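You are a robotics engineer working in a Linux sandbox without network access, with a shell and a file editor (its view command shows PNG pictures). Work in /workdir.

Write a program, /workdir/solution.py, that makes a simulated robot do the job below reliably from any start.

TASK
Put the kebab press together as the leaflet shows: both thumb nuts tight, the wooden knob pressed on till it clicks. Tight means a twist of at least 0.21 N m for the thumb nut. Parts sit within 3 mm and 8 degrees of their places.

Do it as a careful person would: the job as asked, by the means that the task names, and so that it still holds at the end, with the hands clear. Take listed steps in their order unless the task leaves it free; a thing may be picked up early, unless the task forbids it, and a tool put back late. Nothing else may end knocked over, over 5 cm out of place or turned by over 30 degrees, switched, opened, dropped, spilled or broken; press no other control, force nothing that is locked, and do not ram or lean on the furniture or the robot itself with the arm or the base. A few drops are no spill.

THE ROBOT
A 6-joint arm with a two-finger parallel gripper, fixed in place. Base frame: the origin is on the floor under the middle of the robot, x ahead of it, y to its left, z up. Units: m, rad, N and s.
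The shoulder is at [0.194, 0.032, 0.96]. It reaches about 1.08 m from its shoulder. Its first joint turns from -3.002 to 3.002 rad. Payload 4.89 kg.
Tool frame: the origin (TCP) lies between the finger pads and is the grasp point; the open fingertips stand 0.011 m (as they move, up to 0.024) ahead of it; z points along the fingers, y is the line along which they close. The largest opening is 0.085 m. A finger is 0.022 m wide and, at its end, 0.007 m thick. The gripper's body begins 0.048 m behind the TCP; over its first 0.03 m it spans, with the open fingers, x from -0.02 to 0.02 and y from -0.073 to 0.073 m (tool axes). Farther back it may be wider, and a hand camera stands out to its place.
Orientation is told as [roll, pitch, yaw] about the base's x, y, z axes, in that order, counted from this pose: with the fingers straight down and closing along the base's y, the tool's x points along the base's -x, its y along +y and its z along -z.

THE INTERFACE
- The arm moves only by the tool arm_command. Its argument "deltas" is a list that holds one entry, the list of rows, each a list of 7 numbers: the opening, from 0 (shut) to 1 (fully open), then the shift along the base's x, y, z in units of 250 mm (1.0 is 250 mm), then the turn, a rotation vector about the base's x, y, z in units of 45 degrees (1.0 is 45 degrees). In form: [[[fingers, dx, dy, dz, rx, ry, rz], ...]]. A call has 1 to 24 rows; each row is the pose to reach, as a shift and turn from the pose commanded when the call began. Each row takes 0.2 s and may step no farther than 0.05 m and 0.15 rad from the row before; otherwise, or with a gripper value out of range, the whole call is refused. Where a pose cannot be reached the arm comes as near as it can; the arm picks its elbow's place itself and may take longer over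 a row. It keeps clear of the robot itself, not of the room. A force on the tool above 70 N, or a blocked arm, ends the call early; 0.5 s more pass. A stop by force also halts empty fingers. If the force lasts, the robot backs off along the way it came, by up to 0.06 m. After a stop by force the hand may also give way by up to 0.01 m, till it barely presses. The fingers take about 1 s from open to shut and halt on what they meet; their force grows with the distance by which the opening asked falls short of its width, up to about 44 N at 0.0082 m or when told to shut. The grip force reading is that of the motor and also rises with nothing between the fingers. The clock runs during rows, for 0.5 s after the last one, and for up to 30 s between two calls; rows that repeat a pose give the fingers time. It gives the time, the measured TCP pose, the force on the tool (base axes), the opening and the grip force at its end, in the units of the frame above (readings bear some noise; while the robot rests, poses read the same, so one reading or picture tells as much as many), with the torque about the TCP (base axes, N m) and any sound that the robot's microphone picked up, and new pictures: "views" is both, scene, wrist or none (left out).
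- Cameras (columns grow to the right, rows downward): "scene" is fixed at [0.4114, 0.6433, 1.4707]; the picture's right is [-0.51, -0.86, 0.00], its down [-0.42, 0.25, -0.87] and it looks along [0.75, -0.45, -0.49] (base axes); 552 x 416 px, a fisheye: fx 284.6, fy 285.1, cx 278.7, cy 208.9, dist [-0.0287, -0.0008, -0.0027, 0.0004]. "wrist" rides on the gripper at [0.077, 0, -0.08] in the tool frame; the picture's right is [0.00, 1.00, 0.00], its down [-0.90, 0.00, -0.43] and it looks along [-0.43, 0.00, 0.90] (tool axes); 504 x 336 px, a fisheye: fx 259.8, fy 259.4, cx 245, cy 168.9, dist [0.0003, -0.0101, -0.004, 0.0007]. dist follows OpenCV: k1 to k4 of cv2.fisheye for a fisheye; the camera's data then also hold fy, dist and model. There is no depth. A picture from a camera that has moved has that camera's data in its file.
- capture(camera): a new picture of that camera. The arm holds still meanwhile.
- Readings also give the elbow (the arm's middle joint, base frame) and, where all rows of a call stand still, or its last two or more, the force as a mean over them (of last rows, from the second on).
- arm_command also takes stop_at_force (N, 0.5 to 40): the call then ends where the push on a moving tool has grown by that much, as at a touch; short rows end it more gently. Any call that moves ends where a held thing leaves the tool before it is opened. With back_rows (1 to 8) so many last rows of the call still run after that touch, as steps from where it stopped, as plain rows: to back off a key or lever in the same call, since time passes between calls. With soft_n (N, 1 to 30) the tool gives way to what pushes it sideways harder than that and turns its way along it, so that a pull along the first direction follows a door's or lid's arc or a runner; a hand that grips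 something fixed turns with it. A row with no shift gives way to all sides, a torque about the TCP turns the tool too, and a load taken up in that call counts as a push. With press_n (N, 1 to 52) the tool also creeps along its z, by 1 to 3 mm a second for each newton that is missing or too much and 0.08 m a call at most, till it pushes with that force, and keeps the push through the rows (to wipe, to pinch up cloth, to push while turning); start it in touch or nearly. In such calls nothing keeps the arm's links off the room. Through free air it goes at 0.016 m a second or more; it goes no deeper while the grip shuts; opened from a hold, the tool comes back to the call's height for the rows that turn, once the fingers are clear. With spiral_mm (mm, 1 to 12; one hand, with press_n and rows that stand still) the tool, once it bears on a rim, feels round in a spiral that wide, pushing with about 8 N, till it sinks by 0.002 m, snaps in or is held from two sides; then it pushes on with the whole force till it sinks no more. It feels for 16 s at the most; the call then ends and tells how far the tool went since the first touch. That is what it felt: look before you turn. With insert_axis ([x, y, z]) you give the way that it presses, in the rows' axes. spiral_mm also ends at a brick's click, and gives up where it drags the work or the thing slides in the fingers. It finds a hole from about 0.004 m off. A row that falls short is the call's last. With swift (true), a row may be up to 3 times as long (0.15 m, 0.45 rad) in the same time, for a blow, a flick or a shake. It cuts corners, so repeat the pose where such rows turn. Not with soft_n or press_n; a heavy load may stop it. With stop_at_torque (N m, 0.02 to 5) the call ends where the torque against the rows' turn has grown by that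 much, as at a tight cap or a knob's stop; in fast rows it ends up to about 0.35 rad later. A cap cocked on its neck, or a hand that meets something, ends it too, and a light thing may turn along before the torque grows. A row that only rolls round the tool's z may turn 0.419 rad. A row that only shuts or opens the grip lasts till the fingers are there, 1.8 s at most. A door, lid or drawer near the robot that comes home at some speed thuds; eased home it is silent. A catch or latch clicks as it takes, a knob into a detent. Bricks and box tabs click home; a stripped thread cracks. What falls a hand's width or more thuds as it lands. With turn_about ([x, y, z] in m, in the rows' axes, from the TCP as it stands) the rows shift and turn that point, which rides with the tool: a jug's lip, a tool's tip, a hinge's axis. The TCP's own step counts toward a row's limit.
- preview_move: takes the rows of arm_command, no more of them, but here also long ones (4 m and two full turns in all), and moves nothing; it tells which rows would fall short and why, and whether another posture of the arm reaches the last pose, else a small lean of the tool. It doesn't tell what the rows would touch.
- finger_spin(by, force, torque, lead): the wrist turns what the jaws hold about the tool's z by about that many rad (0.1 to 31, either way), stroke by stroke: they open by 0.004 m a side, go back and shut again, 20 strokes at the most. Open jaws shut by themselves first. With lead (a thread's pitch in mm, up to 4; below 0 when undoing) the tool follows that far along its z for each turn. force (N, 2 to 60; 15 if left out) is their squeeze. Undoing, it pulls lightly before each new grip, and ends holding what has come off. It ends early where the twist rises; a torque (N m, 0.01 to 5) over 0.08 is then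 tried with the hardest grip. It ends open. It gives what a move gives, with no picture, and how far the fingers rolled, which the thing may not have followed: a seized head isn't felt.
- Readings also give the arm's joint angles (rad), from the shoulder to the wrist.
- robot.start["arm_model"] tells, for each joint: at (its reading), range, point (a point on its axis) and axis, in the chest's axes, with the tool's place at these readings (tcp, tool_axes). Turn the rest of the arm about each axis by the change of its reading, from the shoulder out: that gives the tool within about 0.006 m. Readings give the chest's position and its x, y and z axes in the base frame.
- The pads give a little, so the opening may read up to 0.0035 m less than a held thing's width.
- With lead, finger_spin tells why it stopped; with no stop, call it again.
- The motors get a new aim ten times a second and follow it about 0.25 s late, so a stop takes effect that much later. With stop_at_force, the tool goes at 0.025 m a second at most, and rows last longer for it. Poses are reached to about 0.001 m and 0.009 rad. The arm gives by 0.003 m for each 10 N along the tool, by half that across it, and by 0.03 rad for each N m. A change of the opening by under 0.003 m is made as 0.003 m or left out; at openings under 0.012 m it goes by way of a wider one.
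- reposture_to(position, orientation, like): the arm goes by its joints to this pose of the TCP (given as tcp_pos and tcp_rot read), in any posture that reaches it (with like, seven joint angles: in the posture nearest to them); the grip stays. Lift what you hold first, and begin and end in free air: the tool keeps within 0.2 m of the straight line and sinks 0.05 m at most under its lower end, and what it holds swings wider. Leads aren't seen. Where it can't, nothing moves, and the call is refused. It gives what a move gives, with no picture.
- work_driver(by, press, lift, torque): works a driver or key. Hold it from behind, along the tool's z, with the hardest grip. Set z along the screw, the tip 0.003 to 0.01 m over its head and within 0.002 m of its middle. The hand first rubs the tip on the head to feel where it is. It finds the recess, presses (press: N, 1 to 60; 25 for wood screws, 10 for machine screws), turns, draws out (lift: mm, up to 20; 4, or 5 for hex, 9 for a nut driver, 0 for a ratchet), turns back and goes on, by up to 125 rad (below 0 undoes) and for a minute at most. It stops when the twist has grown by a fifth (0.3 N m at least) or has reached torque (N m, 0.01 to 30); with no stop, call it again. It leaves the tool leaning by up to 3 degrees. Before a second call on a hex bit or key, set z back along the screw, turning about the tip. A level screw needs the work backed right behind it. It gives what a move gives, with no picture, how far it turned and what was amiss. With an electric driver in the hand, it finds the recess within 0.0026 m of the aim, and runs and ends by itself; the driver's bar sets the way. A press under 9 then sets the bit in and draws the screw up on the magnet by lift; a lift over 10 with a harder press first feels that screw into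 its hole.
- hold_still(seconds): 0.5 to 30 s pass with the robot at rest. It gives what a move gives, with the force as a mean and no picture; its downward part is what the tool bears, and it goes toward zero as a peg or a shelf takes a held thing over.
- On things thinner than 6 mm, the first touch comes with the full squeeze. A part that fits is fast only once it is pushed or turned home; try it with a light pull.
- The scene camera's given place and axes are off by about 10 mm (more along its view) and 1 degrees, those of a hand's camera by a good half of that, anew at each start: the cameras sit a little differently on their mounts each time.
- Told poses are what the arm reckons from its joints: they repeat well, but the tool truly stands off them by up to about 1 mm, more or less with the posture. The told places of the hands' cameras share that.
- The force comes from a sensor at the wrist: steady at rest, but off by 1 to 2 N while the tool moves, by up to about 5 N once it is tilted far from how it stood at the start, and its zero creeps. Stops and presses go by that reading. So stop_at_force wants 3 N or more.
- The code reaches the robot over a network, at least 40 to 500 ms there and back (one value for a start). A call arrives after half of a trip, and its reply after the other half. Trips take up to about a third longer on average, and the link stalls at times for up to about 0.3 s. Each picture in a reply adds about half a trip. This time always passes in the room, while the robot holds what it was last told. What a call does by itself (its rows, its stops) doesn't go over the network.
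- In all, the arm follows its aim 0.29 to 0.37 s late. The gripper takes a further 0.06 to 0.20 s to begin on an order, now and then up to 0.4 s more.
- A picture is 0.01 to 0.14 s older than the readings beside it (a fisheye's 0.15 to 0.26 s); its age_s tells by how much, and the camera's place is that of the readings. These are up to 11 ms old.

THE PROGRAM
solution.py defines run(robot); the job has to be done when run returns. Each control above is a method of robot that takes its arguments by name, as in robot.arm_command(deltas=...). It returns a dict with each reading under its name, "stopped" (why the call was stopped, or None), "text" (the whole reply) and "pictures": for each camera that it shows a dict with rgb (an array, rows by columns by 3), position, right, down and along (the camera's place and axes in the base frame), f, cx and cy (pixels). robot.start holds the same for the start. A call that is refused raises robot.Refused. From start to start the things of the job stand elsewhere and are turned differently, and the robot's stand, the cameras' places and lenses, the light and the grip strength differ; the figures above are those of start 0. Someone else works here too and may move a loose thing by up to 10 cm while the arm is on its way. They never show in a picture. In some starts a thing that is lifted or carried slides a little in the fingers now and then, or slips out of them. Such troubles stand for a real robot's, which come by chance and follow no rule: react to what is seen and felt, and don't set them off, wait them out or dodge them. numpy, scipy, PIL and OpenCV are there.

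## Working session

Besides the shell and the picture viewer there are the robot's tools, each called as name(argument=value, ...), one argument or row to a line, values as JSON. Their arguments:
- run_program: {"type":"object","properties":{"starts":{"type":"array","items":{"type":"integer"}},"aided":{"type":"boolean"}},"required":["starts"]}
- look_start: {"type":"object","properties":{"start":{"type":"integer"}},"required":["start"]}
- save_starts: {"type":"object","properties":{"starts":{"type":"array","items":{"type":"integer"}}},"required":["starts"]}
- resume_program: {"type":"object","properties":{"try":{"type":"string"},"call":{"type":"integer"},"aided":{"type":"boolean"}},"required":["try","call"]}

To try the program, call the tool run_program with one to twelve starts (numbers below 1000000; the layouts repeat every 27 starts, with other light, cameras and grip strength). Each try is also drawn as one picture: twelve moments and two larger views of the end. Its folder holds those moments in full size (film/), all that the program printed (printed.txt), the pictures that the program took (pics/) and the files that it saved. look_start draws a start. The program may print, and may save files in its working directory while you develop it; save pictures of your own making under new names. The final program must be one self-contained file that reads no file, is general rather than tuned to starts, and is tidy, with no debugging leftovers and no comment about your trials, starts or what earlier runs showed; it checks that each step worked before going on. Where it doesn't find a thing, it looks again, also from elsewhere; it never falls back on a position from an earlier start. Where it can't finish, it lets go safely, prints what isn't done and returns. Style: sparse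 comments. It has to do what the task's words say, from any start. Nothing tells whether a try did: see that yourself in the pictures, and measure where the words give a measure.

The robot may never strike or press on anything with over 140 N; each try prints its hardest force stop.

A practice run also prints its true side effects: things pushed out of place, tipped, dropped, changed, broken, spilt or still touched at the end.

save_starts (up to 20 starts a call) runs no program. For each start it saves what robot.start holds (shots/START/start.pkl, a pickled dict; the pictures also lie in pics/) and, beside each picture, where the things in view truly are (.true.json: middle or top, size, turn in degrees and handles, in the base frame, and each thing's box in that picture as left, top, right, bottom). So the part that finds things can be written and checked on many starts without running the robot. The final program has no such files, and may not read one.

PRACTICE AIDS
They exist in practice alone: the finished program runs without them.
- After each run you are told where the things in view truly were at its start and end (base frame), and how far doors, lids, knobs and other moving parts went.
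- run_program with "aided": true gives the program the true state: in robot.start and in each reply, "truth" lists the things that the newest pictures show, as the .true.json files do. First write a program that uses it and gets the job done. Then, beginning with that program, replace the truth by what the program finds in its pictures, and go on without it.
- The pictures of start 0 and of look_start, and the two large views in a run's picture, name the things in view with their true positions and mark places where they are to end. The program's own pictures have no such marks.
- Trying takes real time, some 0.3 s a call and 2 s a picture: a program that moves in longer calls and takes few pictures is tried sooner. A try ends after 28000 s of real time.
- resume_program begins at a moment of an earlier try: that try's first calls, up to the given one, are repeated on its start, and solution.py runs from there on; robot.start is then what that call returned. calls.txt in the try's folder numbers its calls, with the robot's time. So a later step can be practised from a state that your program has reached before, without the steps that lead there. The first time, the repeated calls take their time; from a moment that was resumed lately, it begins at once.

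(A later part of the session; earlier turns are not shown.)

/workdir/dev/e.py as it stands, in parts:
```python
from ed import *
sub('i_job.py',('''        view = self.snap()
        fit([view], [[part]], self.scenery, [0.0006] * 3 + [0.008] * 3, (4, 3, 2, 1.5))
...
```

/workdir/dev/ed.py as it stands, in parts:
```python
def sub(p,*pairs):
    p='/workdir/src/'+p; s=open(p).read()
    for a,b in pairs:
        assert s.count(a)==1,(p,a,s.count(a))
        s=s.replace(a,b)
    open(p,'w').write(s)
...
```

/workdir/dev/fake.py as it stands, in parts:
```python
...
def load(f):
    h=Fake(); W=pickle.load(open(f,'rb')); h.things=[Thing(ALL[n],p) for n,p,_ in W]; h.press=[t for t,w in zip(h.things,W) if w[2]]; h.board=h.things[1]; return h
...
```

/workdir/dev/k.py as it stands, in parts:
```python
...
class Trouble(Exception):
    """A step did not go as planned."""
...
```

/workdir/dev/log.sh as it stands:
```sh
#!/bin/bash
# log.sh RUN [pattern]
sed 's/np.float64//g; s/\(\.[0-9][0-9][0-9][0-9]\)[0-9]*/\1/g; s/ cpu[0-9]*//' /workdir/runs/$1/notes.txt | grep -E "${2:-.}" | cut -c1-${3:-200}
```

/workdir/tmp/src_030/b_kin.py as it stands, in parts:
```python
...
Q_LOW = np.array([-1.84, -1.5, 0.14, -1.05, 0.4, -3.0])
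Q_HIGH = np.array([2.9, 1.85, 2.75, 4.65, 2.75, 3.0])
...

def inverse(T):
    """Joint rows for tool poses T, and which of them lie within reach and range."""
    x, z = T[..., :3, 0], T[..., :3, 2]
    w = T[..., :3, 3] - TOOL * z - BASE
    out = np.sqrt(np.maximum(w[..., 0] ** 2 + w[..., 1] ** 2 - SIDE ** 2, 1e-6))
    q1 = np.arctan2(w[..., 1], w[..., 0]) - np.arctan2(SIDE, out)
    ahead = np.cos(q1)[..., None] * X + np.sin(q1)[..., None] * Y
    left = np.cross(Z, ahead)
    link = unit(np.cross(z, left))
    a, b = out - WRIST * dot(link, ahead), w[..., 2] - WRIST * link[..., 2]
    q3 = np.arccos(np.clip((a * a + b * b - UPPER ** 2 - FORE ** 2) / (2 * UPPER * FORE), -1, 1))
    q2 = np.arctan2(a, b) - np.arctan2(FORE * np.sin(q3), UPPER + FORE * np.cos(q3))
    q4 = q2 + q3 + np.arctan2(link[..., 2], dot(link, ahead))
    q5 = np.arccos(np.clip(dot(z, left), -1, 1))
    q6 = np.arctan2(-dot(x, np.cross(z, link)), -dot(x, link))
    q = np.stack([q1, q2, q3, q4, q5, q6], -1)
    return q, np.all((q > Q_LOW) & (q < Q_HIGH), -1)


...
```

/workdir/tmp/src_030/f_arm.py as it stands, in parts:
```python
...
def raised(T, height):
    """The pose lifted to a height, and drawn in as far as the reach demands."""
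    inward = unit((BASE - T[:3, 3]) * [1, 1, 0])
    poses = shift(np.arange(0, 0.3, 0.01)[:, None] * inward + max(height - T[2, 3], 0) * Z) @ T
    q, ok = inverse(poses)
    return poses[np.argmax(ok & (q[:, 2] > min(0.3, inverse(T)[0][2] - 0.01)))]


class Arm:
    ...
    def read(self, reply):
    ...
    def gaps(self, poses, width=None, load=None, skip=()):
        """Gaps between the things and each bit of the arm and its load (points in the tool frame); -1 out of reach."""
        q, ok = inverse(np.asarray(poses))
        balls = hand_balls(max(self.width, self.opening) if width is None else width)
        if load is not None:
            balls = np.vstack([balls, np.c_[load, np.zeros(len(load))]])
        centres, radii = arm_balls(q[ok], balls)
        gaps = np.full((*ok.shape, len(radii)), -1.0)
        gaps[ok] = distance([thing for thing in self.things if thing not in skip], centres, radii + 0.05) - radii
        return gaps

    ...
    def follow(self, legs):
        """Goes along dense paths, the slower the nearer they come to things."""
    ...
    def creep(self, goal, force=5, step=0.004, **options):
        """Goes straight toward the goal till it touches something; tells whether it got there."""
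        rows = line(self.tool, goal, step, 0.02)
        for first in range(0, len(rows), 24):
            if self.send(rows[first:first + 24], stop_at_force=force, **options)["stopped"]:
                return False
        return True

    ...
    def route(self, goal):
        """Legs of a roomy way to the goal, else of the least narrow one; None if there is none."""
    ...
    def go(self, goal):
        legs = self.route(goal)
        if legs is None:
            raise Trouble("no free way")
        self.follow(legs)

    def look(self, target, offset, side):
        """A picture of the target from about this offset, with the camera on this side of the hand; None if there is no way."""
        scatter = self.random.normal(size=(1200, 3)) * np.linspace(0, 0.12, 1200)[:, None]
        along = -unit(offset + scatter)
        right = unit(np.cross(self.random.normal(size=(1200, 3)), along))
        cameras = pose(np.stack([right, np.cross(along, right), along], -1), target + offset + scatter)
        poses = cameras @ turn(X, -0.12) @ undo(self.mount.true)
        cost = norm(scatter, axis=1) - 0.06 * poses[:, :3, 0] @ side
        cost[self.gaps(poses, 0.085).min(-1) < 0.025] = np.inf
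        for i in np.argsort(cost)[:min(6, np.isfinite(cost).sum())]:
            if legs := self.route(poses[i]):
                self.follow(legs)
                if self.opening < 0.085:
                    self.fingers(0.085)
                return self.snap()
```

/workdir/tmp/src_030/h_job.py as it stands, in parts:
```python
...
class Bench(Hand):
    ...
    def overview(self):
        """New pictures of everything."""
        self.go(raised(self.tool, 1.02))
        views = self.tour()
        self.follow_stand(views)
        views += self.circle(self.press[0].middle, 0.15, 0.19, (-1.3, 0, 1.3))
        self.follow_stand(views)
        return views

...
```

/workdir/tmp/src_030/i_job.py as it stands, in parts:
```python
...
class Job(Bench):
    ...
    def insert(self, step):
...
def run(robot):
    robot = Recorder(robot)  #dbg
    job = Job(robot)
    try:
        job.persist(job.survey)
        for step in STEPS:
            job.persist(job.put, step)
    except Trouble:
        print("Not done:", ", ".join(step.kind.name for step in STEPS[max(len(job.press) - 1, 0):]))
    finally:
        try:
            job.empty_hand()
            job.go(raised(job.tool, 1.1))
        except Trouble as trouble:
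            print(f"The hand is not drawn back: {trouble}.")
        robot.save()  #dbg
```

```bash
cd /workdir && python3 - <<'E'
import json,glob,numpy as np
np.set_printoptions(precision=3,suppress=True,linewidth=200)
Q=[];P=[]
for f in sorted(glob.glob('runs/0[23]*/log.json')):
    L=json.load(open(f))
    q=np.array([r['joint angles'] for n,kw,r in L if isinstance(r,dict) and 'joint angles' in r])
    short=[(i,r['joint angles']) for i,(n,kw,r) in enumerate(L) if isinstance(r,dict) and 'out of reach' in r.get('text','')]
    if 'start68' not in f: Q.append(q)
    if short: print(f,short[:3])
Q=np.concatenate(Q); print(Q.min(0),Q.max(0))
L=json.load(open('runs/018_start14/log.json'))
for i,(n,kw,r) in enumerate(L):
    if isinstance(r,dict) and 'out of reach' in r.get('text',''): print(i,r['joint angles'],r['tcp_pos'],r['text'].split('\n')[-2:]); 
E
```

```text
runs/031_start68/log.json [(37, [0.571, -0.991, 0.0, 2.108, 0.897, 1.754, -1.354]), (38, [0.571, -0.986, 0.0, 2.105, 0.897, 1.754, -1.354]), (39, [0.571, -0.986, 0.0, 2.105, 0.897, 1.754, -1.354])]
[-1.536 -0.239  0.     0.11   0.941  0.546 -3.   ] [0.99  1.564 0.    2.723 3.847 2.588 2.976]
216 [-1.902, 0.419, 0.0, 1.859, 2.412, 1.614, 0.328] [-0.0194, -0.6099, 0.8675] ['chest position: [-0.0001, -0.0001, 0.96]', 'chest axes: [[1.0, 0.0, 0.0], [0.0, 1.0, 0.0], [0.0, 0.0, 1.0]]']
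217 [-1.902, 0.419, 0.0, 1.859, 2.412, 1.614, 0.328] [-0.0193, -0.6098, 0.8674] ['chest position: [-0.0001, -0.0001, 0.96]', 'chest axes: [[1.0, 0.0, 0.0], [0.0, 1.0, 0.0], [0.0, 0.0, 1.0]]']
218 [-1.902, 0.419, 0.0, 1.859, 2.412, 1.614, 0.328] [-0.0193, -0.6098, 0.8674] ['chest position: [-0.0001, -0.0001, 0.96]', 'chest axes: [[1.0, 0.0, 0.0], [0.0, 1.0, 0.0], [0.0, 0.0, 1.0]]']
219 [-1.902, 0.419, 0.0, 1.859, 2.412, 1.614, 0.328] [-0.0193, -0.6098, 0.8674] ['chest position: [-0.0001, -0.0001, 0.96]', 'chest axes: [[1.0, 0.0, 0.0], [0.0, 1.0, 0.0], [0.0, 0.0, 1.0]]']
220 [-1.902, 0.419, 0.0, 1.859, 2.412, 1.614, 0.328] [-0.0193, -0.6098, 0.8674] ['chest position: [-0.0001, -0.0001, 0.96]', 'chest axes: [[1.0, 0.0, 0.0], [0.0, 1.0, 0.0], [0.0, 0.0, 1.0]]']
```

```bash
cd /workdir && cp -r src tmp/src_031 && cat dev/ed.py && python3 - <<'E'
import sys; sys.path.insert(0,'dev')
def sub(f,a,b):
    p='/workdir/src/'+f; t=open(p).read(); assert t.count(a)==1,(f,a,t.count(a)); open(p,'w').write(t.replace(a,b))
sub('b_kin.py','def inverse(T):','def inverse(T, slack=0):')
sub('b_kin.py','return q, np.all((q > Q_LOW) & (q < Q_HIGH), -1)','return q, (out > 0.18) & np.all((q > Q_LOW - slack) & (q < Q_HIGH + slack), -1)')
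sub('f_arm.py','''    q, ok = inverse(poses)
    return poses[np.argmax(ok & (q[:, 2] > min(0.3, inverse(T)[0][2] - 0.01)))]''','''    return poses[np.argmax(inverse(poses)[0][:, 2] > min(0.3, inverse(T)[0][2] - 0.01))]''')
sub('f_arm.py','''        q, ok = inverse(np.asarray(poses))
''','''        now = inverse(self.tool)[0]
        q, ok = inverse(np.asarray(poses), np.maximum(np.maximum(Q_LOW - now, now - Q_HIGH) + 0.005, 0))
''')
sub('f_arm.py','''    def look(self, target''','''    def rise(self, height):
        """Takes the hand up; where no way seems free, by feel."""
        goal = raised(self.tool, height)
        if legs := self.route(goal):
            self.follow(legs)
        elif not self.creep(goal, 10):
            raise Trouble("the hand is caught")

    def look(self, target''')
sub('h_job.py','self.go(raised(self.tool, 1.02))','self.rise(1.02)')
sub('i_job.py','job.go(raised(job.tool, 1.1))','job.rise(1.1)')
E
python3 dev/build.py
```

```text
def sub(p,*pairs):
    p='/workdir/src/'+p; s=open(p).read()
    for a,b in pairs:
        assert s.count(a)==1,(p,a,s.count(a))
        s=s.replace(a,b)
    open(p,'w').write(s)
def between(p,a,b,new):
    p='/workdir/src/'+p; s=open(p).read(); assert s.count(a)==1,(a,s.count(a)); i=s.index(a); j=s.index(b,i+1) if b else len(s); open(p,'w').write(s[:i]+new+s[j:])
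built debug 1720 lines
```

run_program(
  starts=[68,14,41,95],
  aided=true,
)

```text
start 68: the program ran to its end; ended at 1180 s after 321 calls; force stops 0; side effects: none; picture: runs/032_start68/film.png
truly, at the start (base frame, m): press stand middle [0.355, -0.569, 0.849], turned -134.0 degrees; steel dish middle [0.183, -0.483, 0.764], turned -142.0 degrees; black spacer middle [0.483, -0.198, 0.781], turned 91.0 degrees; black spacer middle [0.484, -0.562, 0.781], turned 141.0 degrees; wide yoke middle [0.585, -0.429, 0.772], turned -134.0 degrees; brass nozzle middle [0.15, -0.594, 0.78], turned -134.0 degrees; steel barrel middle [0.338, -0.783, 0.789], turned -124.0 degrees; white piston middle [0.27, -0.733, 0.814], turned 172.0 degrees; red crossbar middle [0.517, -0.364, 0.773], turned -134.0 degrees; green collar middle [0.391, -0.332, 0.76], turned 29.0 degrees; thumb nut middle [0.124, -0.725, 0.76], turned 72.0 degrees; thumb nut middle [0.268, -0.841, 0.76], turned -160.0 degrees; wooden knob middle [0.014, -0.831, 0.77], turned -48.0 degrees; blue prep board middle [0.333, -0.548, 0.746], turned -134.0 degrees; white nozzle holder middle [0.15, -0.594, 0.765], turned -134.0 degrees; white plate rest middle [0.553, -0.398, 0.759], turned -134.0 degrees
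truly, at the end (base frame, m): press stand middle [0.355, -0.569, 0.849], turned -134.0 degrees; steel dish middle [0.353, -0.569, 0.782], turned -127.0 degrees; black spacer middle [0.404, -0.516, 0.799], turned 46.0 degrees; black spacer middle [0.305, -0.621, 0.799], turned 140.0 degrees; wide yoke middle [0.355, -0.569, 0.834], turned -134.0 degrees; steel barrel middle [0.354, -0.569, 0.877], turned -125.0 degrees; white piston middle [0.355, -0.569, 0.914], turned -173.0 degrees; red crossbar middle [0.355, -0.569, 0.922], turned -134.0 degrees; green collar middle [0.355, -0.569, 0.937], turned 16.0 degrees; thumb nut middle [0.305, -0.621, 0.937], turned -157.0 degrees; thumb nut middle [0.405, -0.517, 0.937], turned 100.0 degrees; wooden knob middle [0.355, -0.569, 0.983], turned -18.0 degrees; blue prep board middle [0.333, -0.548, 0.746], turned -134.0 degrees; white nozzle holder middle [0.15, -0.594, 0.765], turned -134.0 degrees; leaflet middle [0.647, -0.681, 0.873], turned -132.0 degrees
Mishap: the barrel slipped.

start 14: the program ran to its end; ended at 998 s after 280 calls; force stops 0; side effects: none; picture: runs/032_start14/film.png
truly, at the start (base frame, m): press stand middle [0.355, -0.569, 0.849], turned -134.0 degrees; steel dish middle [0.183, -0.483, 0.764], turned -142.0 degrees; black spacer middle [0.483, -0.198, 0.781], turned 91.0 degrees; black spacer middle [0.484, -0.562, 0.781], turned 141.0 degrees; wide yoke middle [0.585, -0.429, 0.772], turned -134.0 degrees; brass nozzle middle [0.15, -0.594, 0.78], turned -134.0 degrees; steel barrel middle [0.338, -0.783, 0.789], turned -124.0 degrees; white piston middle [0.27, -0.733, 0.814], turned 172.0 degrees; red crossbar middle [0.517, -0.364, 0.773], turned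 -134.0 degrees; green collar middle [0.391, -0.332, 0.76], turned 29.0 degrees; thumb nut middle [0.124, -0.725, 0.76], turned 72.0 degrees; thumb nut middle [0.268, -0.841, 0.76], turned -160.0 degrees; wooden knob middle [0.014, -0.831, 0.77], turned -48.0 degrees; blue prep board middle [0.333, -0.548, 0.746], turned -134.0 degrees; white nozzle holder middle [0.15, -0.594, 0.765], turned -134.0 degrees; white plate rest middle [0.553, -0.398, 0.759], turned -134.0 degrees
truly, at the end (base frame, m): press stand middle [0.355, -0.569, 0.849], turned -134.0 degrees; steel dish middle [0.355, -0.568, 0.782], turned -126.0 degrees; black spacer middle [0.405, -0.516, 0.799], turned 60.0 degrees; black spacer middle [0.304, -0.621, 0.799], turned 129.0 degrees; wide yoke middle [0.355, -0.569, 0.834], turned -134.0 degrees; steel barrel middle [0.356, -0.568, 0.877], turned -124.0 degrees; white piston middle [0.355, -0.568, 0.914], turned -173.0 degrees; red crossbar middle [0.355, -0.569, 0.922], turned -134.0 degrees; green collar middle [0.355, -0.568, 0.937], turned -46.0 degrees; thumb nut middle [0.305, -0.62, 0.937], turned -25.0 degrees; thumb nut middle [0.405, -0.517, 0.937], turned 79.0 degrees; wooden knob middle [0.355, -0.568, 0.983], turned -20.0 degrees; blue prep board middle [0.333, -0.548, 0.746], turned -134.0 degrees; white nozzle holder middle [0.15, -0.594, 0.765], turned -134.0 degrees; leaflet middle [0.647, -0.681, 0.873], turned -132.0 degrees

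start 41: the program ran to its end; ended at 1191 s after 331 calls; force stops 0; side effects: none; picture: runs/032_start41/film.png
truly, at the start (base frame, m): press stand middle [0.355, -0.569, 0.849], turned -134.0 degrees; steel dish middle [0.183, -0.483, 0.764], turned -142.0 degrees; black spacer middle [0.483, -0.198, 0.781], turned 91.0 degrees; black spacer middle [0.484, -0.562, 0.781], turned 141.0 degrees; wide yoke middle [0.585, -0.43, 0.772], turned -134.0 degrees; brass nozzle middle [0.15, -0.594, 0.78], turned -134.0 degrees; steel barrel middle [0.338, -0.783, 0.789], turned -124.0 degrees; white piston middle [0.27, -0.733, 0.814], turned 172.0 degrees; red crossbar middle [0.517, -0.364, 0.773], turned -134.0 degrees; green collar middle [0.391, -0.332, 0.76], turned 29.0 degrees; thumb nut middle [0.124, -0.725, 0.76], turned 72.0 degrees; thumb nut middle [0.268, -0.841, 0.76], turned -160.0 degrees; wooden knob middle [0.014, -0.831, 0.77], turned -48.0 degrees; white nozzle holder middle [0.15, -0.594, 0.765], turned -134.0 degrees
truly, at the end (base frame, m): press stand middle [0.355, -0.569, 0.849], turned -134.0 degrees; steel dish middle [0.353, -0.568, 0.782], turned -128.0 degrees; wide yoke middle [0.355, -0.569, 0.834], turned -134.0 degrees; steel barrel middle [0.354, -0.57, 0.877], turned -124.0 degrees; white piston middle [0.354, -0.569, 0.914], turned -173.0 degrees; red crossbar middle [0.354, -0.569, 0.922], turned -134.0 degrees; green collar middle [0.354, -0.569, 0.937], turned -31.0 degrees; thumb nut middle [0.305, -0.621, 0.937], turned 171.0 degrees; thumb nut middle [0.404, -0.517, 0.937], turned 103.0 degrees; wooden knob middle [0.354, -0.569, 0.983], turned -18.0 degrees; blue prep board middle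 [0.333, -0.548, 0.746], turned -134.0 degrees; white nozzle holder middle [0.15, -0.594, 0.765], turned -134.0 degrees; leaflet middle [0.647, -0.681, 0.873], turned -132.0 degrees
Mishap: the arm was stopped in row 17: the held thing left the tool.

start 95: the program ran to its end; ended at 1968 s after 622 calls; force stops 0; side effects: none; picture: runs/032_start95/film.png
truly, at the start (base frame, m): press stand middle [0.355, -0.569, 0.849], turned -134.0 degrees; steel dish middle [0.183, -0.483, 0.764], turned -142.0 degrees; black spacer middle [0.483, -0.198, 0.781], turned 91.0 degrees; black spacer middle [0.484, -0.562, 0.781], turned 141.0 degrees; wide yoke middle [0.585, -0.43, 0.772], turned -134.0 degrees; brass nozzle middle [0.15, -0.594, 0.78], turned -134.0 degrees; steel barrel middle [0.338, -0.783, 0.789], turned -124.0 degrees; white piston middle [0.27, -0.733, 0.814], turned 172.0 degrees; red crossbar middle [0.517, -0.364, 0.773], turned -134.0 degrees; green collar middle [0.391, -0.332, 0.76], turned 29.0 degrees; thumb nut middle [0.124, -0.725, 0.76], turned 72.0 degrees; thumb nut middle [0.268, -0.841, 0.76], turned -160.0 degrees; wooden knob middle [0.014, -0.831, 0.77], turned -48.0 degrees; white plate rest middle [0.553, -0.398, 0.759], turned -134.0 degrees
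truly, at the end (base frame, m): press stand middle [0.355, -0.569, 0.849], turned -134.0 degrees; steel dish middle [0.355, -0.568, 0.782], turned -124.0 degrees; wide yoke middle [0.355, -0.569, 0.834], turned -134.0 degrees; steel barrel middle [0.355, -0.569, 0.877], turned -124.0 degrees; white piston middle [0.356, -0.569, 0.914], turned -175.0 degrees; red crossbar middle [0.356, -0.569, 0.922], turned -134.0 degrees; green collar middle [0.356, -0.569, 0.937], turned 16.0 degrees; thumb nut middle [0.305, -0.621, 0.937], turned 173.0 degrees; thumb nut middle [0.405, -0.517, 0.937], turned 107.0 degrees; wooden knob middle [0.356, -0.569, 0.983], turned -143.0 degrees; blue prep board middle [0.333, -0.548, 0.746], turned -134.0 degrees; white nozzle holder middle [0.15, -0.594, 0.765], turned -134.0 degrees; leaflet middle [0.649, -0.682, 0.873], turned -132.0 degrees
Mishap: the nozzle does not go in.
Mishap: the piston does not go in.
Mishap: the knob is no longer there.
Mishap: the arm was stopped in row 6: the held thing left the tool.
Mishap: the knob does not click.
Mishap: the knob does not go in.
```

```bash
cd /workdir && dev/log.sh 032_start95 . 210 | grep -v "confirm\|locate" | sed -n '1,200p' | awk 'NR>28' | cut -c1-200
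```

```text
[81 239s] entry 163 at 159.3 off [ 0.258  -0.1364] F[-0.5, 0.5, -0.4] M[-0.1, -0.02, 0.0] w0.0248  
[82 242s] slid to 87.7 F[-0.6, 1.0, -0.1] M[-0.15, -0.04, -0.03] w0.0248  
[83 244s] down at 83.2 F[-0.7, -0.5, 0.9] M[0.06, 0.0, 0.03] w0.0248  
[86 249s] seated [ 0.1841 -0.746 ] [-0.2612  0.359 ]
[86 249s] == yoke [0.   0.03 0.  ]
[91 261s] gripped 0.058 [ 0.1451  0.008  -0.1707] [0.6 0.3 1. ]
[92 262s] bias 0.53 [ 0.   0.9 -0.2 -2.7 -3.2  1.9] yoke [ 0.5865 -0.4308  0.7723] t0 err[ 0.5 -0.8  0.3] tt0
[95 270s] held  0.52 0.52 [0. 0. 0. 0. 0. 0.] yoke [ 0.3557 -0.5695  0.9648] t0 err[-0.3 -0.5 -0.2] tt0
[95 270s] red 5 1.0
[97 274s] entry 194 at 190.0 off [-0.045  -0.4029] F[0.1, 0.1, -0.8] M[-0.02, 0.03, 0.02] w0.0580  
[99 278s] entry 163 at 158.5 off [-0.1619  0.1659] F[-0.5, 0.8, -2.2] M[-0.01, -0.01, 0.07] w0.0580  
[100 280s] slid to 126.3 F[0.0, 0.0, -1.5] M[0.01, 0.04, 0.0] w0.0580  
[101 281s] down at 120.6 F[-2.1, 2.3, -0.9] M[-0.03, 0.06, 0.19] w0.0580  
[104 286s] seated [ 0.0533 -0.7122] [0.1153 0.1214]
[104 286s] == nozzle [0.11 0.   0.  ]
[109 298s] gripped 0.0496 [-0.2062 -0.5247 -0.0824] [ 0.6 -0.7  1.2]
[110 299s] bias 0.48 [ 0.1  1.  -0.3  2.8 -8.4 -0. ] nozzle [ 0.1511 -0.5958  0.7802] t1 err[ 1.1 -0.8  0.2] tt0
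[114 309s] held SLID 0.42 0.48 [-1.    0.    0.8   0.   -6.25  0.  ] nozzle [ 0.3552 -0.5702  0.8712] t0 err[ 0.2 -1.2 -0.8] tt0
[116 312s] held  0.52 0.52 [0.  0.  0.2 0.  0.  0. ] nozzle [ 0.3553 -0.5696  0.8719] t0 err[-0.7 -0.6 -1.1] tt1
[116 312s] red 51 0.93
[118 315s] entry 88 at 84.4 off [-0.2347  0.6724] F[-0.3, 0.2, -1.3] M[-0.02, -0.02, 0.01] w0.0496  
[120 318s] entry 78 at 76.5 off [-0.0622 -0.8146] F[0.5, -0.5, 3.1] M[-0.16, -0.06, -0.02] w0.0496  
[121 319s] slid to 72.4 F[-1.7, -1.9, -2.6] M[-0.02, 0.1, 0.01] w0.0492 stopped in row 3: touch 
[122 321s] slid to 70.8 F[-0.4, -3.3, -1.4] M[-0.06, 0.19, 0.03] w0.0492 stopped in row 2: touch 
[123 322s] slid to 70.7 F[-1.7, -3.2, -1.6] M[-0.11, 0.16, 0.0] w0.0492 stopped in row 2: touch 
[123 322s] down at 70.7 F[-1.7, -3.2, -1.6] M[-0.11, 0.16, 0.0] w0.0492 stopped in row 2: touch 
[126 327s] held SLID 0.13 0.39 [ -3.    0.   -1.6   0.  137.5   0. ] nozzle [ 0.3551 -0.5697  0.8734] t8 err[-0.9 -1.7 -1.6] tt9
[128 330s] held SLID 0.41 0.47 [-0.6   0.    0.    0.    6.25  0.  ] nozzle [ 0.3551 -0.5694  0.872 ] t0 err[-0.9 -2.4 -2. ] tt1
[130 334s] held  0.4 0.44 [ 0.6  0.  -0.4  0.   0.   0. ] nozzle [ 0.356  -0.5697  0.8719] t0 err[-1.  -2.7 -1.1] tt1
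[130 334s] red 54 0.93
[132 337s] entry 88 at 84.2 off [ 0.1517 -0.019 ] F[1.1, 0.2, -0.5] M[0.0, 0.13, 0.0] w0.0492  
[134 340s] entry 78 at 76.3 off [-0.4778  0.3497] F[0.7, 0.3, -0.5] M[0.0, 0.1, 0.02] w0.0492 stopped in row 4: touch 
[135 341s] slid to 74.0 F[-1.3, -3.0, -1.8] M[-0.09, 0.21, -0.03] w0.0488 stopped in row 3: touch 
[136 343s] slid to 73.8 F[-0.9, -3.5, -1.2] M[0.02, 0.13, -0.03] w0.0488 stopped in row 2: touch 
[137 344s] slid to 73.7 F[-1.1, -3.4, -1.6] M[-0.05, 0.14, -0.02] w0.0488 stopped in row 2: touch 
[137 344s] down at 73.7 F[-1.1, -3.4, -1.6] M[-0.05, 0.14, -0.02] w0.0488 stopped in row 2: touch 
[138 346s] TROUBLE the nozzle does not go in
[141 352s] held SLID 0.34 0.47 [-0.4  0.  -1.   0.  62.5  0. ] nozzle [ 0.2629 -0.4785  0.7932] t4 err[-1.1 -1.5 -1.8] tt5
[143 356s] held  0.51 0.52 [0.2 0.  0.  0.  0.  0. ] nozzle [ 0.2615 -0.4797  0.7918] t0 err[-1.5 -1.7 -1.2] tt1
[172 447s] == nozzle [0.11 0.   0.  ]
[177 481s] gripped 0.05 [-0.5347  0.4574  0.3195] [ 0.8 -0.1  0.4]
[178 482s] bias 0.53 [ 0.1 -0.7 -0.1 -4.  -6.   0. ] nozzle [ 0.2643 -0.4782  0.7721] t1 err[ 0.3 -0.2  0.1] tt0
[181 489s] held  0.52 0.53 [-0.4  0.   0.6  0.   0.   0. ] nozzle [ 0.3551 -0.5697  0.8718] t0 err[ 1.1  0.3 -0.2] tt0
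[181 489s] red 49 0.98
[183 493s] entry 88 at 84.0 off [-0.2282  0.3758] F[0.3, 0.4, -1.4] M[-0.05, 0.05, 0.02] w0.0500  
[185 495s] entry 78 at 78.0 off [ 0.4642 -0.1496] F[-0.1, -0.7, -0.9] M[0.11, 0.01, 0.02] w0.0500 stopped in row 4: touch 
[186 501s] SPIRAL 60.2 [-0.8894  0.0286] F[0.7, 0.9, -0.6] M[-0.09, 0.09, 0.0] w0.0500 stopped in row 2: it sank and bears again, or is held from two sides; the commanded pose is now the measured one 
[187 503s] down at 60.1 F[0.8, -0.2, -1.1] M[0.02, 0.13, 0.01] w0.0500 stopped in row 2: touch 
[190 508s] seated [-0.7368 -0.4834] [-0.5837 -0.0653]
[190 508s] == barrel [0. 0. 0.]
[195 519s] gripped 0.0576 [ 0.0931 -0.1323 -0.1713] [0.9 0.7 1.2]
[196 520s] bias 0.45 [  0.2  -0.3   1.  -11.7   5.3   0. ] barrel [ 0.3389 -0.7836  0.7888] t1 err[ 0.9 -0.6 -1.2] tt1
[200 531s] held  0.54 0.55 [-0.2  0.   0.4  0.   0.   0. ] barrel [ 0.3543 -0.5697  0.9018] t0 err[0.3 0.3 0.8] tt1
[200 531s] red 50 0.97
[202 534s] entry 100 at 96.1 off [-0.1895  0.0853] F[0.4, 0.1, -0.4] M[-0.02, 0.06, 0.02] w0.0576  
[203 535s] slid to 92.5 F[1.5, -0.6, -0.5] M[0.07, 0.19, 0.02] w0.0576  
[204 537s] down at 88.8 F[-0.3, 0.2, -0.7] M[-0.02, -0.05, 0.03] w0.0576 stopped in row 4: touch 
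[207 542s] seated [-0.5054 -0.1129] [-0.1979  0.317 ]
[207 542s] == piston [0. 0. 0.]
[212 553s] gripped 0.0136 [-0.1607  0.0679  0.1025] [-0.3 -0.5  0.7]
[213 554s] bias 0.51 [  0.2  -0.5   0.1 -10.1   0.9   0. ] piston [ 0.2716 -0.7344  0.8144] t1 err[ 1.6 -1.4 -0.6] tt0
[216 563s] held  0.54 0.56 [ 0.8  0.  -0.8  0.   0.   0. ] piston [ 0.3555 -0.5697  0.9894] t0 err[ 1.5  0.3 -0.6] tt0
[216 563s] red 59 1.0
[218 566s] entry 163 at 158.9 off [-0.3671 -0.7811] F[0.9, -0.6, 0.4] M[0.16, 0.07, 0.02] w0.0136  
[219 569s] slid to 105.3 F[0.4, 0.0, 1.2] M[0.01, 0.08, 0.03] w0.0136  
[220 570s] down at 105.3 F[0.2, -0.1, 1.4] M[0.0, 0.04, 0.03] w0.0136 stopped in row 3: touch 
[223 576s] held  0.45 0.49 [0.8 0.  0.  0.  0.  0. ] piston [ 0.3548 -0.5698  0.9891] t0 err[0.8 0.2 5.1] tt1
[223 576s] red 59 1.0
[225 580s] entry 163 at 158.6 off [-0.4331 -0.538 ] F[0.2, 0.4, 0.2] M[-0.06, 0.06, 0.03] w0.0136  
[226 583s] slid to 105.3 F[0.2, -0.3, 1.8] M[0.04, 0.04, 0.03] w0.0136  
[227 584s] down at 105.3 F[0.7, -0.3, 1.5] M[-0.03, 0.04, 0.03] w0.0136 stopped in row 4: touch 
[228 588s] TROUBLE the piston does not go in
[231 596s] held  0.54 0.58 [  1.8    0.     2.4    0.   -18.75   0.  ] piston [ 0.239  -0.7348  0.8343] t0 err[1.  0.2 5.3] tt0
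[258 686s] == piston [0. 0. 0.]
[263 717s] gripped 0.014 [-0.0511 -0.1321 -0.0985] [ 0.2 -0.8  1.1]
[264 718s] bias 0.49 [ -0.7  -0.   -0.1  -0.8 -11.1   0. ] piston [ 0.2393 -0.735   0.8146] t0 err[ 1.3 -0.  -0.4] tt1
[267 726s] held  0.55 0.55 [ 0.2  0.  -0.2  0.   0.   0. ] piston [ 0.3547 -0.5695  0.9891] t0 err[ 0.7 -0.5 -0.9] tt1
[267 726s] red 74 0.93
[269 730s] entry 163 at 159.5 off [0.1364 0.2241] F[0.6, -0.1, 0.3] M[-0.05, 0.15, 0.02] w0.0140  
[270 733s] slid to 104.4 F[-0.1, -0.5, -0.3] M[0.06, 0.02, 0.03] w0.0140  
[271 735s] down at 99.7 F[-0.2, 0.1, 0.4] M[0.0, -0.02, 0.03] w0.0140 stopped in row 4: touch 
[274 740s] seated [ 0.5664 -0.6363] [-0.5128 -0.3685]
[274 740s] == crossbar [0.2  0.02 0.  ]
[279 751s] gripped 0.034 [-0.3714  0.4388 -0.2277] [ 0.  -0.2  1. ]
[280 752s] bias 0.58 [-0.2 -0.6 -0.4 -0.3 -7.1 -0.8] crossbar [ 0.5182 -0.3651  0.7733] t180 err[ 0.2 -0.1  0.3] tt0
[283 761s] held  0.55 0.57 [0.   0.   0.2  0.   6.25 0.  ] crossbar [ 0.3554 -0.5698  0.9959] t180 err[ 0.4  0.2 -0.1] tt1
[283 761s] red 19 1.0
[285 765s] entry 225 at 221.4 off [-0.9257 -0.3038] F[0.3, 0.1, -1.5] M[0.01, 0.06, 0.02] w0.0340  
[287 768s] entry 194 at 189.7 off [-0.031   0.1548] F[0.7, 0.6, -1.1] M[-0.08, 0.11, 0.04] w0.0340  
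[288 770s] slid to 168.0 F[0.6, 0.1, -1.4] M[-0.04, 0.12, 0.03] w0.0340  
[289 772s] down at 163.7 F[1.2, 0.1, -1.1] M[0.01, 0.17, 0.04] w0.0340 stopped in row 5: touch 
[292 777s] seated [ 0.5662 -0.8668] [0.0866 0.007 ]
[292 777s] == thumb nut [0.  0.1 0. ]
[297 789s] gripped 0.03 [-0.1141  0.7349 -0.1235] [0.6 0.6 1. ]
[298 790s] bias 0.34 [-0.1 -0.5 -0.  -0.5 -0.7  0. ] thumb nut [ 0.1244 -0.7271  0.76  ] t0 err[ 0.4 -0.1  0. ] tt0
[301 798s] held SLID 0.42 0.49 [0.4  0.   0.   0.   6.25 0.  ] thumb nut [ 0.3049 -0.6213  0.9661] t0 err[-0.1 -0.3  0.1] tt1
[303 801s] held  0.48 0.48 [ 0.2  0.  -0.4  0.   0.   0. ] thumb nut [ 0.3049 -0.6213  0.9661] t0 err[-0.1 -0.3  0.1] tt1
[303 801s] red 67 0.94
[305 804s] entry 194 at 190.3 off [-0.2857 -0.0266] F[-0.2, 0.7, -0.4] M[-0.09, 0.06, 0.02] w0.0300  
[306 805s] down at 187.6 F[0.4, -0.3, 0.0] M[0.05, 0.06, 0.02] w0.0300  
[307 838s] spin 0.9646 10.001 F[-0.1, 0.0, 0.9] M[0.01, 0.0, 0.02] w0.0452  
[308 839s] nut at 184.0 0.35 thumb nut [ 0.3054 -0.6211  0.944 ] t0 err[ 0.4 -0.1  0. ] tt0
[310 882s] spin 0.9628 10.001 F[0.0, 0.4, -0.4] M[-0.05, 0.01, 0.02] w0.0452  
[311 883s] nut at 182.0 0.4 thumb nut [ 0.3054 -0.6211  0.942 ] t0 err[ 0.4 -0.1  0. ] tt0
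[313 935s] spin 0.9625 10.001 F[0.0, 0.2, 0.2] M[-0.02, 0.02, 0.02] w0.0452  
[314 936s] nut at 180.0 0.39 thumb nut [ 0.3054 -0.6211  0.94  ] t0 err[ 0.4 -0.1  0. ] tt0
[316 980s] spin 0.9604 10.001 F[-0.5, 0.1, 0.3] M[0.01, -0.06, 0.02] w0.0452  
[317 981s] nut at 177.5 0.38 thumb nut [ 0.3054 -0.6211  0.9375] t0 err[ 0.4 -0.1 -0.5] tt0
[319 1010s] spin 0.9579 3.142 F[0.1, 0.4, 0.3] M[-0.07, 0.02, 0.02] w0.0456 the twist at the wrist rose to the torque asked for 
[320 1011s] nut at 177.5 0.36 thumb nut [ 0.3054 -0.6211  0.9375] t0 err[ 0.4 -0.1  0.5] tt0
[322 1015s] seated [0.312  0.0269] [-0.  0.]
[322 1015s] == thumb nut [0.   0.08 0.  ]
[327 1025s] gripped 0.03 [ 0.0484 -0.3873 -0.1223] [0.1 0.5 0.5]
[328 1026s] bias 0.29 [-0.1  0.6 -0.1 -0.7 -0.9 -0. ] thumb nut [ 0.2694 -0.8431  0.7602] t0 err[ 0.4 -1.1  0.2] tt0
[332 1036s] held  0.51 0.51 [ 0.   0.  -0.2  0.   0.   0. ] thumb nut [ 0.4057 -0.5175  0.9668] t0 err[-0.3  0.5 -0.2] tt0
[332 1036s] red 66 0.95
[334 1040s] entry 194 at 192.5 off [-0.5214  0.0906] F[-0.2, 1.0, 0.0] M[-0.05, 0.03, 0.01] w0.0296 stopped in row 4: touch 
[335 1041s] down at 188.7 F[-2.2, 2.7, 0.8] M[0.04, 0.08, 0.03] w0.0296  
[336 1083s] spin 0.9647 10.001 F[-0.3, 0.4, 1.3] M[-0.05, -0.03, 0.02] w0.0448  
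[337 1084s] nut at 183.0 0.41 thumb nut [ 0.4052 -0.5173  0.943 ] t0 err[ 0.2 -0.3  0. ] tt0
[339 1126s] spin 0.9625 10.001 F[0.4, 0.6, 0.5] M[-0.08, 0.06, 0.02] w0.0448  
[340 1127s] nut at 181.0 0.39 thumb nut [ 0.4052 -0.5173  0.941 ] t0 err[ 0.2 -0.3  0. ] tt0
[342 1169s] spin 0.9604 10.001 F[0.5, 0.7, -0.5] M[-0.08, 0.08, 0.02] w0.0448  
[343 1170s] nut at 179.0 0.35 thumb nut [ 0.4052 -0.5173  0.939 ] t0 err[ 0.2 -0.3  0. ] tt0
[345 1229s] spin 0.9586 9.442 F[0.4, 0.4, 0.7] M[-0.07, 0.06, 0.03] w0.0444 the twist at the wrist rose to the torque asked for 
[346 1230s] nut at 177.5 0.38 thumb nut [ 0.4052 -0.5173  0.9375] t0 err[ 0.2 -0.3  0.5] tt0
[348 1234s] seated [ 0.6519 -0.4787] [-0.  0.]
[355 1250s] == collar [0.18 0.03 0.  ]
[360 1260s] gripped 0.0308 [0.229  0.2136 0.2654] [0.5 0.4 1.1]
[361 1262s] bias 0.45 [-0.4 -0.5 -0.3  0.1 -1.4 -0. ] collar [ 0.3932 -0.3335  0.7603] t0 err[ 0.2 -0.5  0.3] tt0
[364 1270s] held  0.49 0.5 [-0.4  0.   0.8  0.   0.   0. ] collar [ 0.3557 -0.5703  0.997 ] t0 err[-0.3 -0.3 -0. ] tt1
[364 1270s] red 63 0.94
[366 1273s] entry 225 at 221.1 off [ 0.581  -0.0864] F[-0.4, -0.1, 1.1] M[0.03, -0.03, 0.03] w0.0308  
[367 1275s] slid to 182.2 F[0.3, 0.7, 0.3] M[-0.1, 0.07, 0.04] w0.0308  
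[368 1277s] down at 177.5 F[0.0, 0.4, 1.1] M[-0.08, 0.02, 0.04] w0.0308 stopped in row 5: touch 
[371 1282s] seated [ 0.1796 -1.0894] [ 0.1088 -0.1329]
[379 1304s] == knob [0. 0. 0.]
[381 1309s] TROUBLE the knob is no longer there
[415 1427s] == knob [0.07 0.07 0.  ]
[420 1437s] gripped 0.048 [ 0.2713 -0.0543  0.0637] [0.6 0.1 1. ]
[421 1438s] bias 0.45 [-0.  -0.2  0.2  0.5  0.5  0.2] knob [-0.0138 -0.7523  0.7703] t0 err[ 0.2 -0.3  0.3] tt0
[423 1442s] TROUBLE the arm was stopped in row 6: the held thing left the tool
[458 1565s] == knob [0.07 0.11 0.  ]
[463 1576s] gripped 0.0476 [-1.043   0.4001  0.2314] [-0.1  0.1  0.3]
[464 1577s] bias 0.34 [-0.2 -0.1 -0.6 -0.4 -0.1 -0.1] knob [-0.0265 -0.6869  0.7574] t0 err[  0.5   0.1 -12.6] tt180
[468 1588s] held SLID 0.36 0.41 [0. 0. 1. 0. 0. 0.] knob [ 0.3547 -0.5698  1.0059] t0 err[ -0.3   0.2 -14.1] tt180
[470 1590s] held  0.41 0.41 [0. 0. 0. 0. 0. 0.] knob [ 0.3561 -0.5693  1.0069] t0 err[  0.1  -0.3 -14.1] tt180
[470 1590s] red 53 0.97
[472 1594s] entry 225 at 221.0 off [0.0633 0.0202] F[0.4, -0.4, 0.6] M[0.08, 0.05, 0.01] w0.0476  
[473 1596s] down at 211.0 F[1.0, -0.5, 0.9] M[0.11, 0.13, -0.01] w0.0476  
[476 1601s] seated [-0.1793 -0.5663] [ 0.1981 -0.4505]
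[479 1605s] knob touch F[0.5, 1.0, 2.4] M[-0.08, 0.14, 0.01] w0.0000 stopped in row 3: touch 
[497 1626s] knob F[-5.4, 9.2, 57.1] M[0.45, 0.22, 0.04] w0.0000  
[500 1630s] TROUBLE the knob does not click
[535 1754s] == knob [1.1  0.08 0.  ]
[540 1771s] gripped 0.0476 [-0.146   0.2137 -0.2096] [-0.6  0.2  0.9]
[541 1772s] bias 0.32 [ 0.4  0.4 -0.2  0.1  0.9  0.2] knob [ 0.4464 -0.7283  0.7605] t64 err[ 2.4 -1.3 -0.5] tt64
[545 1784s] held SLID 0.43 0.52 [ 1.2  0.  -0.8  0.   0.   0. ] knob [ 0.3559 -0.5693  1.0081] t0 err[ 0.9 -0.3 -1.9] tt4
[547 1786s] held  0.55 0.55 [0. 0. 0. 0. 0. 0.] knob [ 0.3562 -0.5707  1.0073] t0 err[ 0.2  0.3 -1.7] tt4
[547 1786s] red 27 1.0
[549 1789s] entry 225 at 221.3 off [0.2993 0.6071] F[0.8, -0.6, -0.1] M[0.13, 0.15, -0.06] w0.0472  
[550 1791s] down at 221.1 F[0.8, -0.8, -1.5] M[0.13, 0.24, -0.07] w0.0472 stopped in row 3: touch 
[553 1795s] held  0.53 0.53 [ 0.2  0.  -0.2  0.   0.   0. ] knob [ 0.3558 -0.5697  1.007 ] t0 err[ 0.8  0.3 -2. ] tt4
[553 1795s] red 27 1.0
[555 1798s] entry 225 at 221.5 off [ 0.1968 -0.4029] F[0.8, -0.3, -0.1] M[0.14, 0.18, -0.07] w0.0472  
[556 1799s] down at 221.2 F[0.1, -0.9, -1.7] M[0.16, 0.2, -0.11] w0.0472 stopped in row 3: touch 
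[557 1801s] TROUBLE the knob does not go in
[561 1812s] held SLID 0.21 0.54 [-3.4  0.   9.   0.   0.   0. ] knob [ 0.2298 -0.7175  0.7825] t0 err[ 4.8  2.5 -9.5] tt4
[563 1815s] held  0.59 0.62 [ -0.2    0.     0.     0.   -18.75   0.  ] knob [ 0.2247 -0.7202  0.7903] t0 err[ 4.7  2.8 -9.7] tt4
[590 1901s] == knob [0. 0. 0.]
[595 1925s] gripped 0.0476 [ 0.7594 -0.3416  0.4751] [-0.7 -0.2  1.6]
[596 1926s] bias 0.4 [-0.3 -0.6 -0.8 -0.3 -3.2  0. ] knob [ 0.2168 -0.7209  0.7708] t0 err[-0.2 -0.9  0.8] tt0
```

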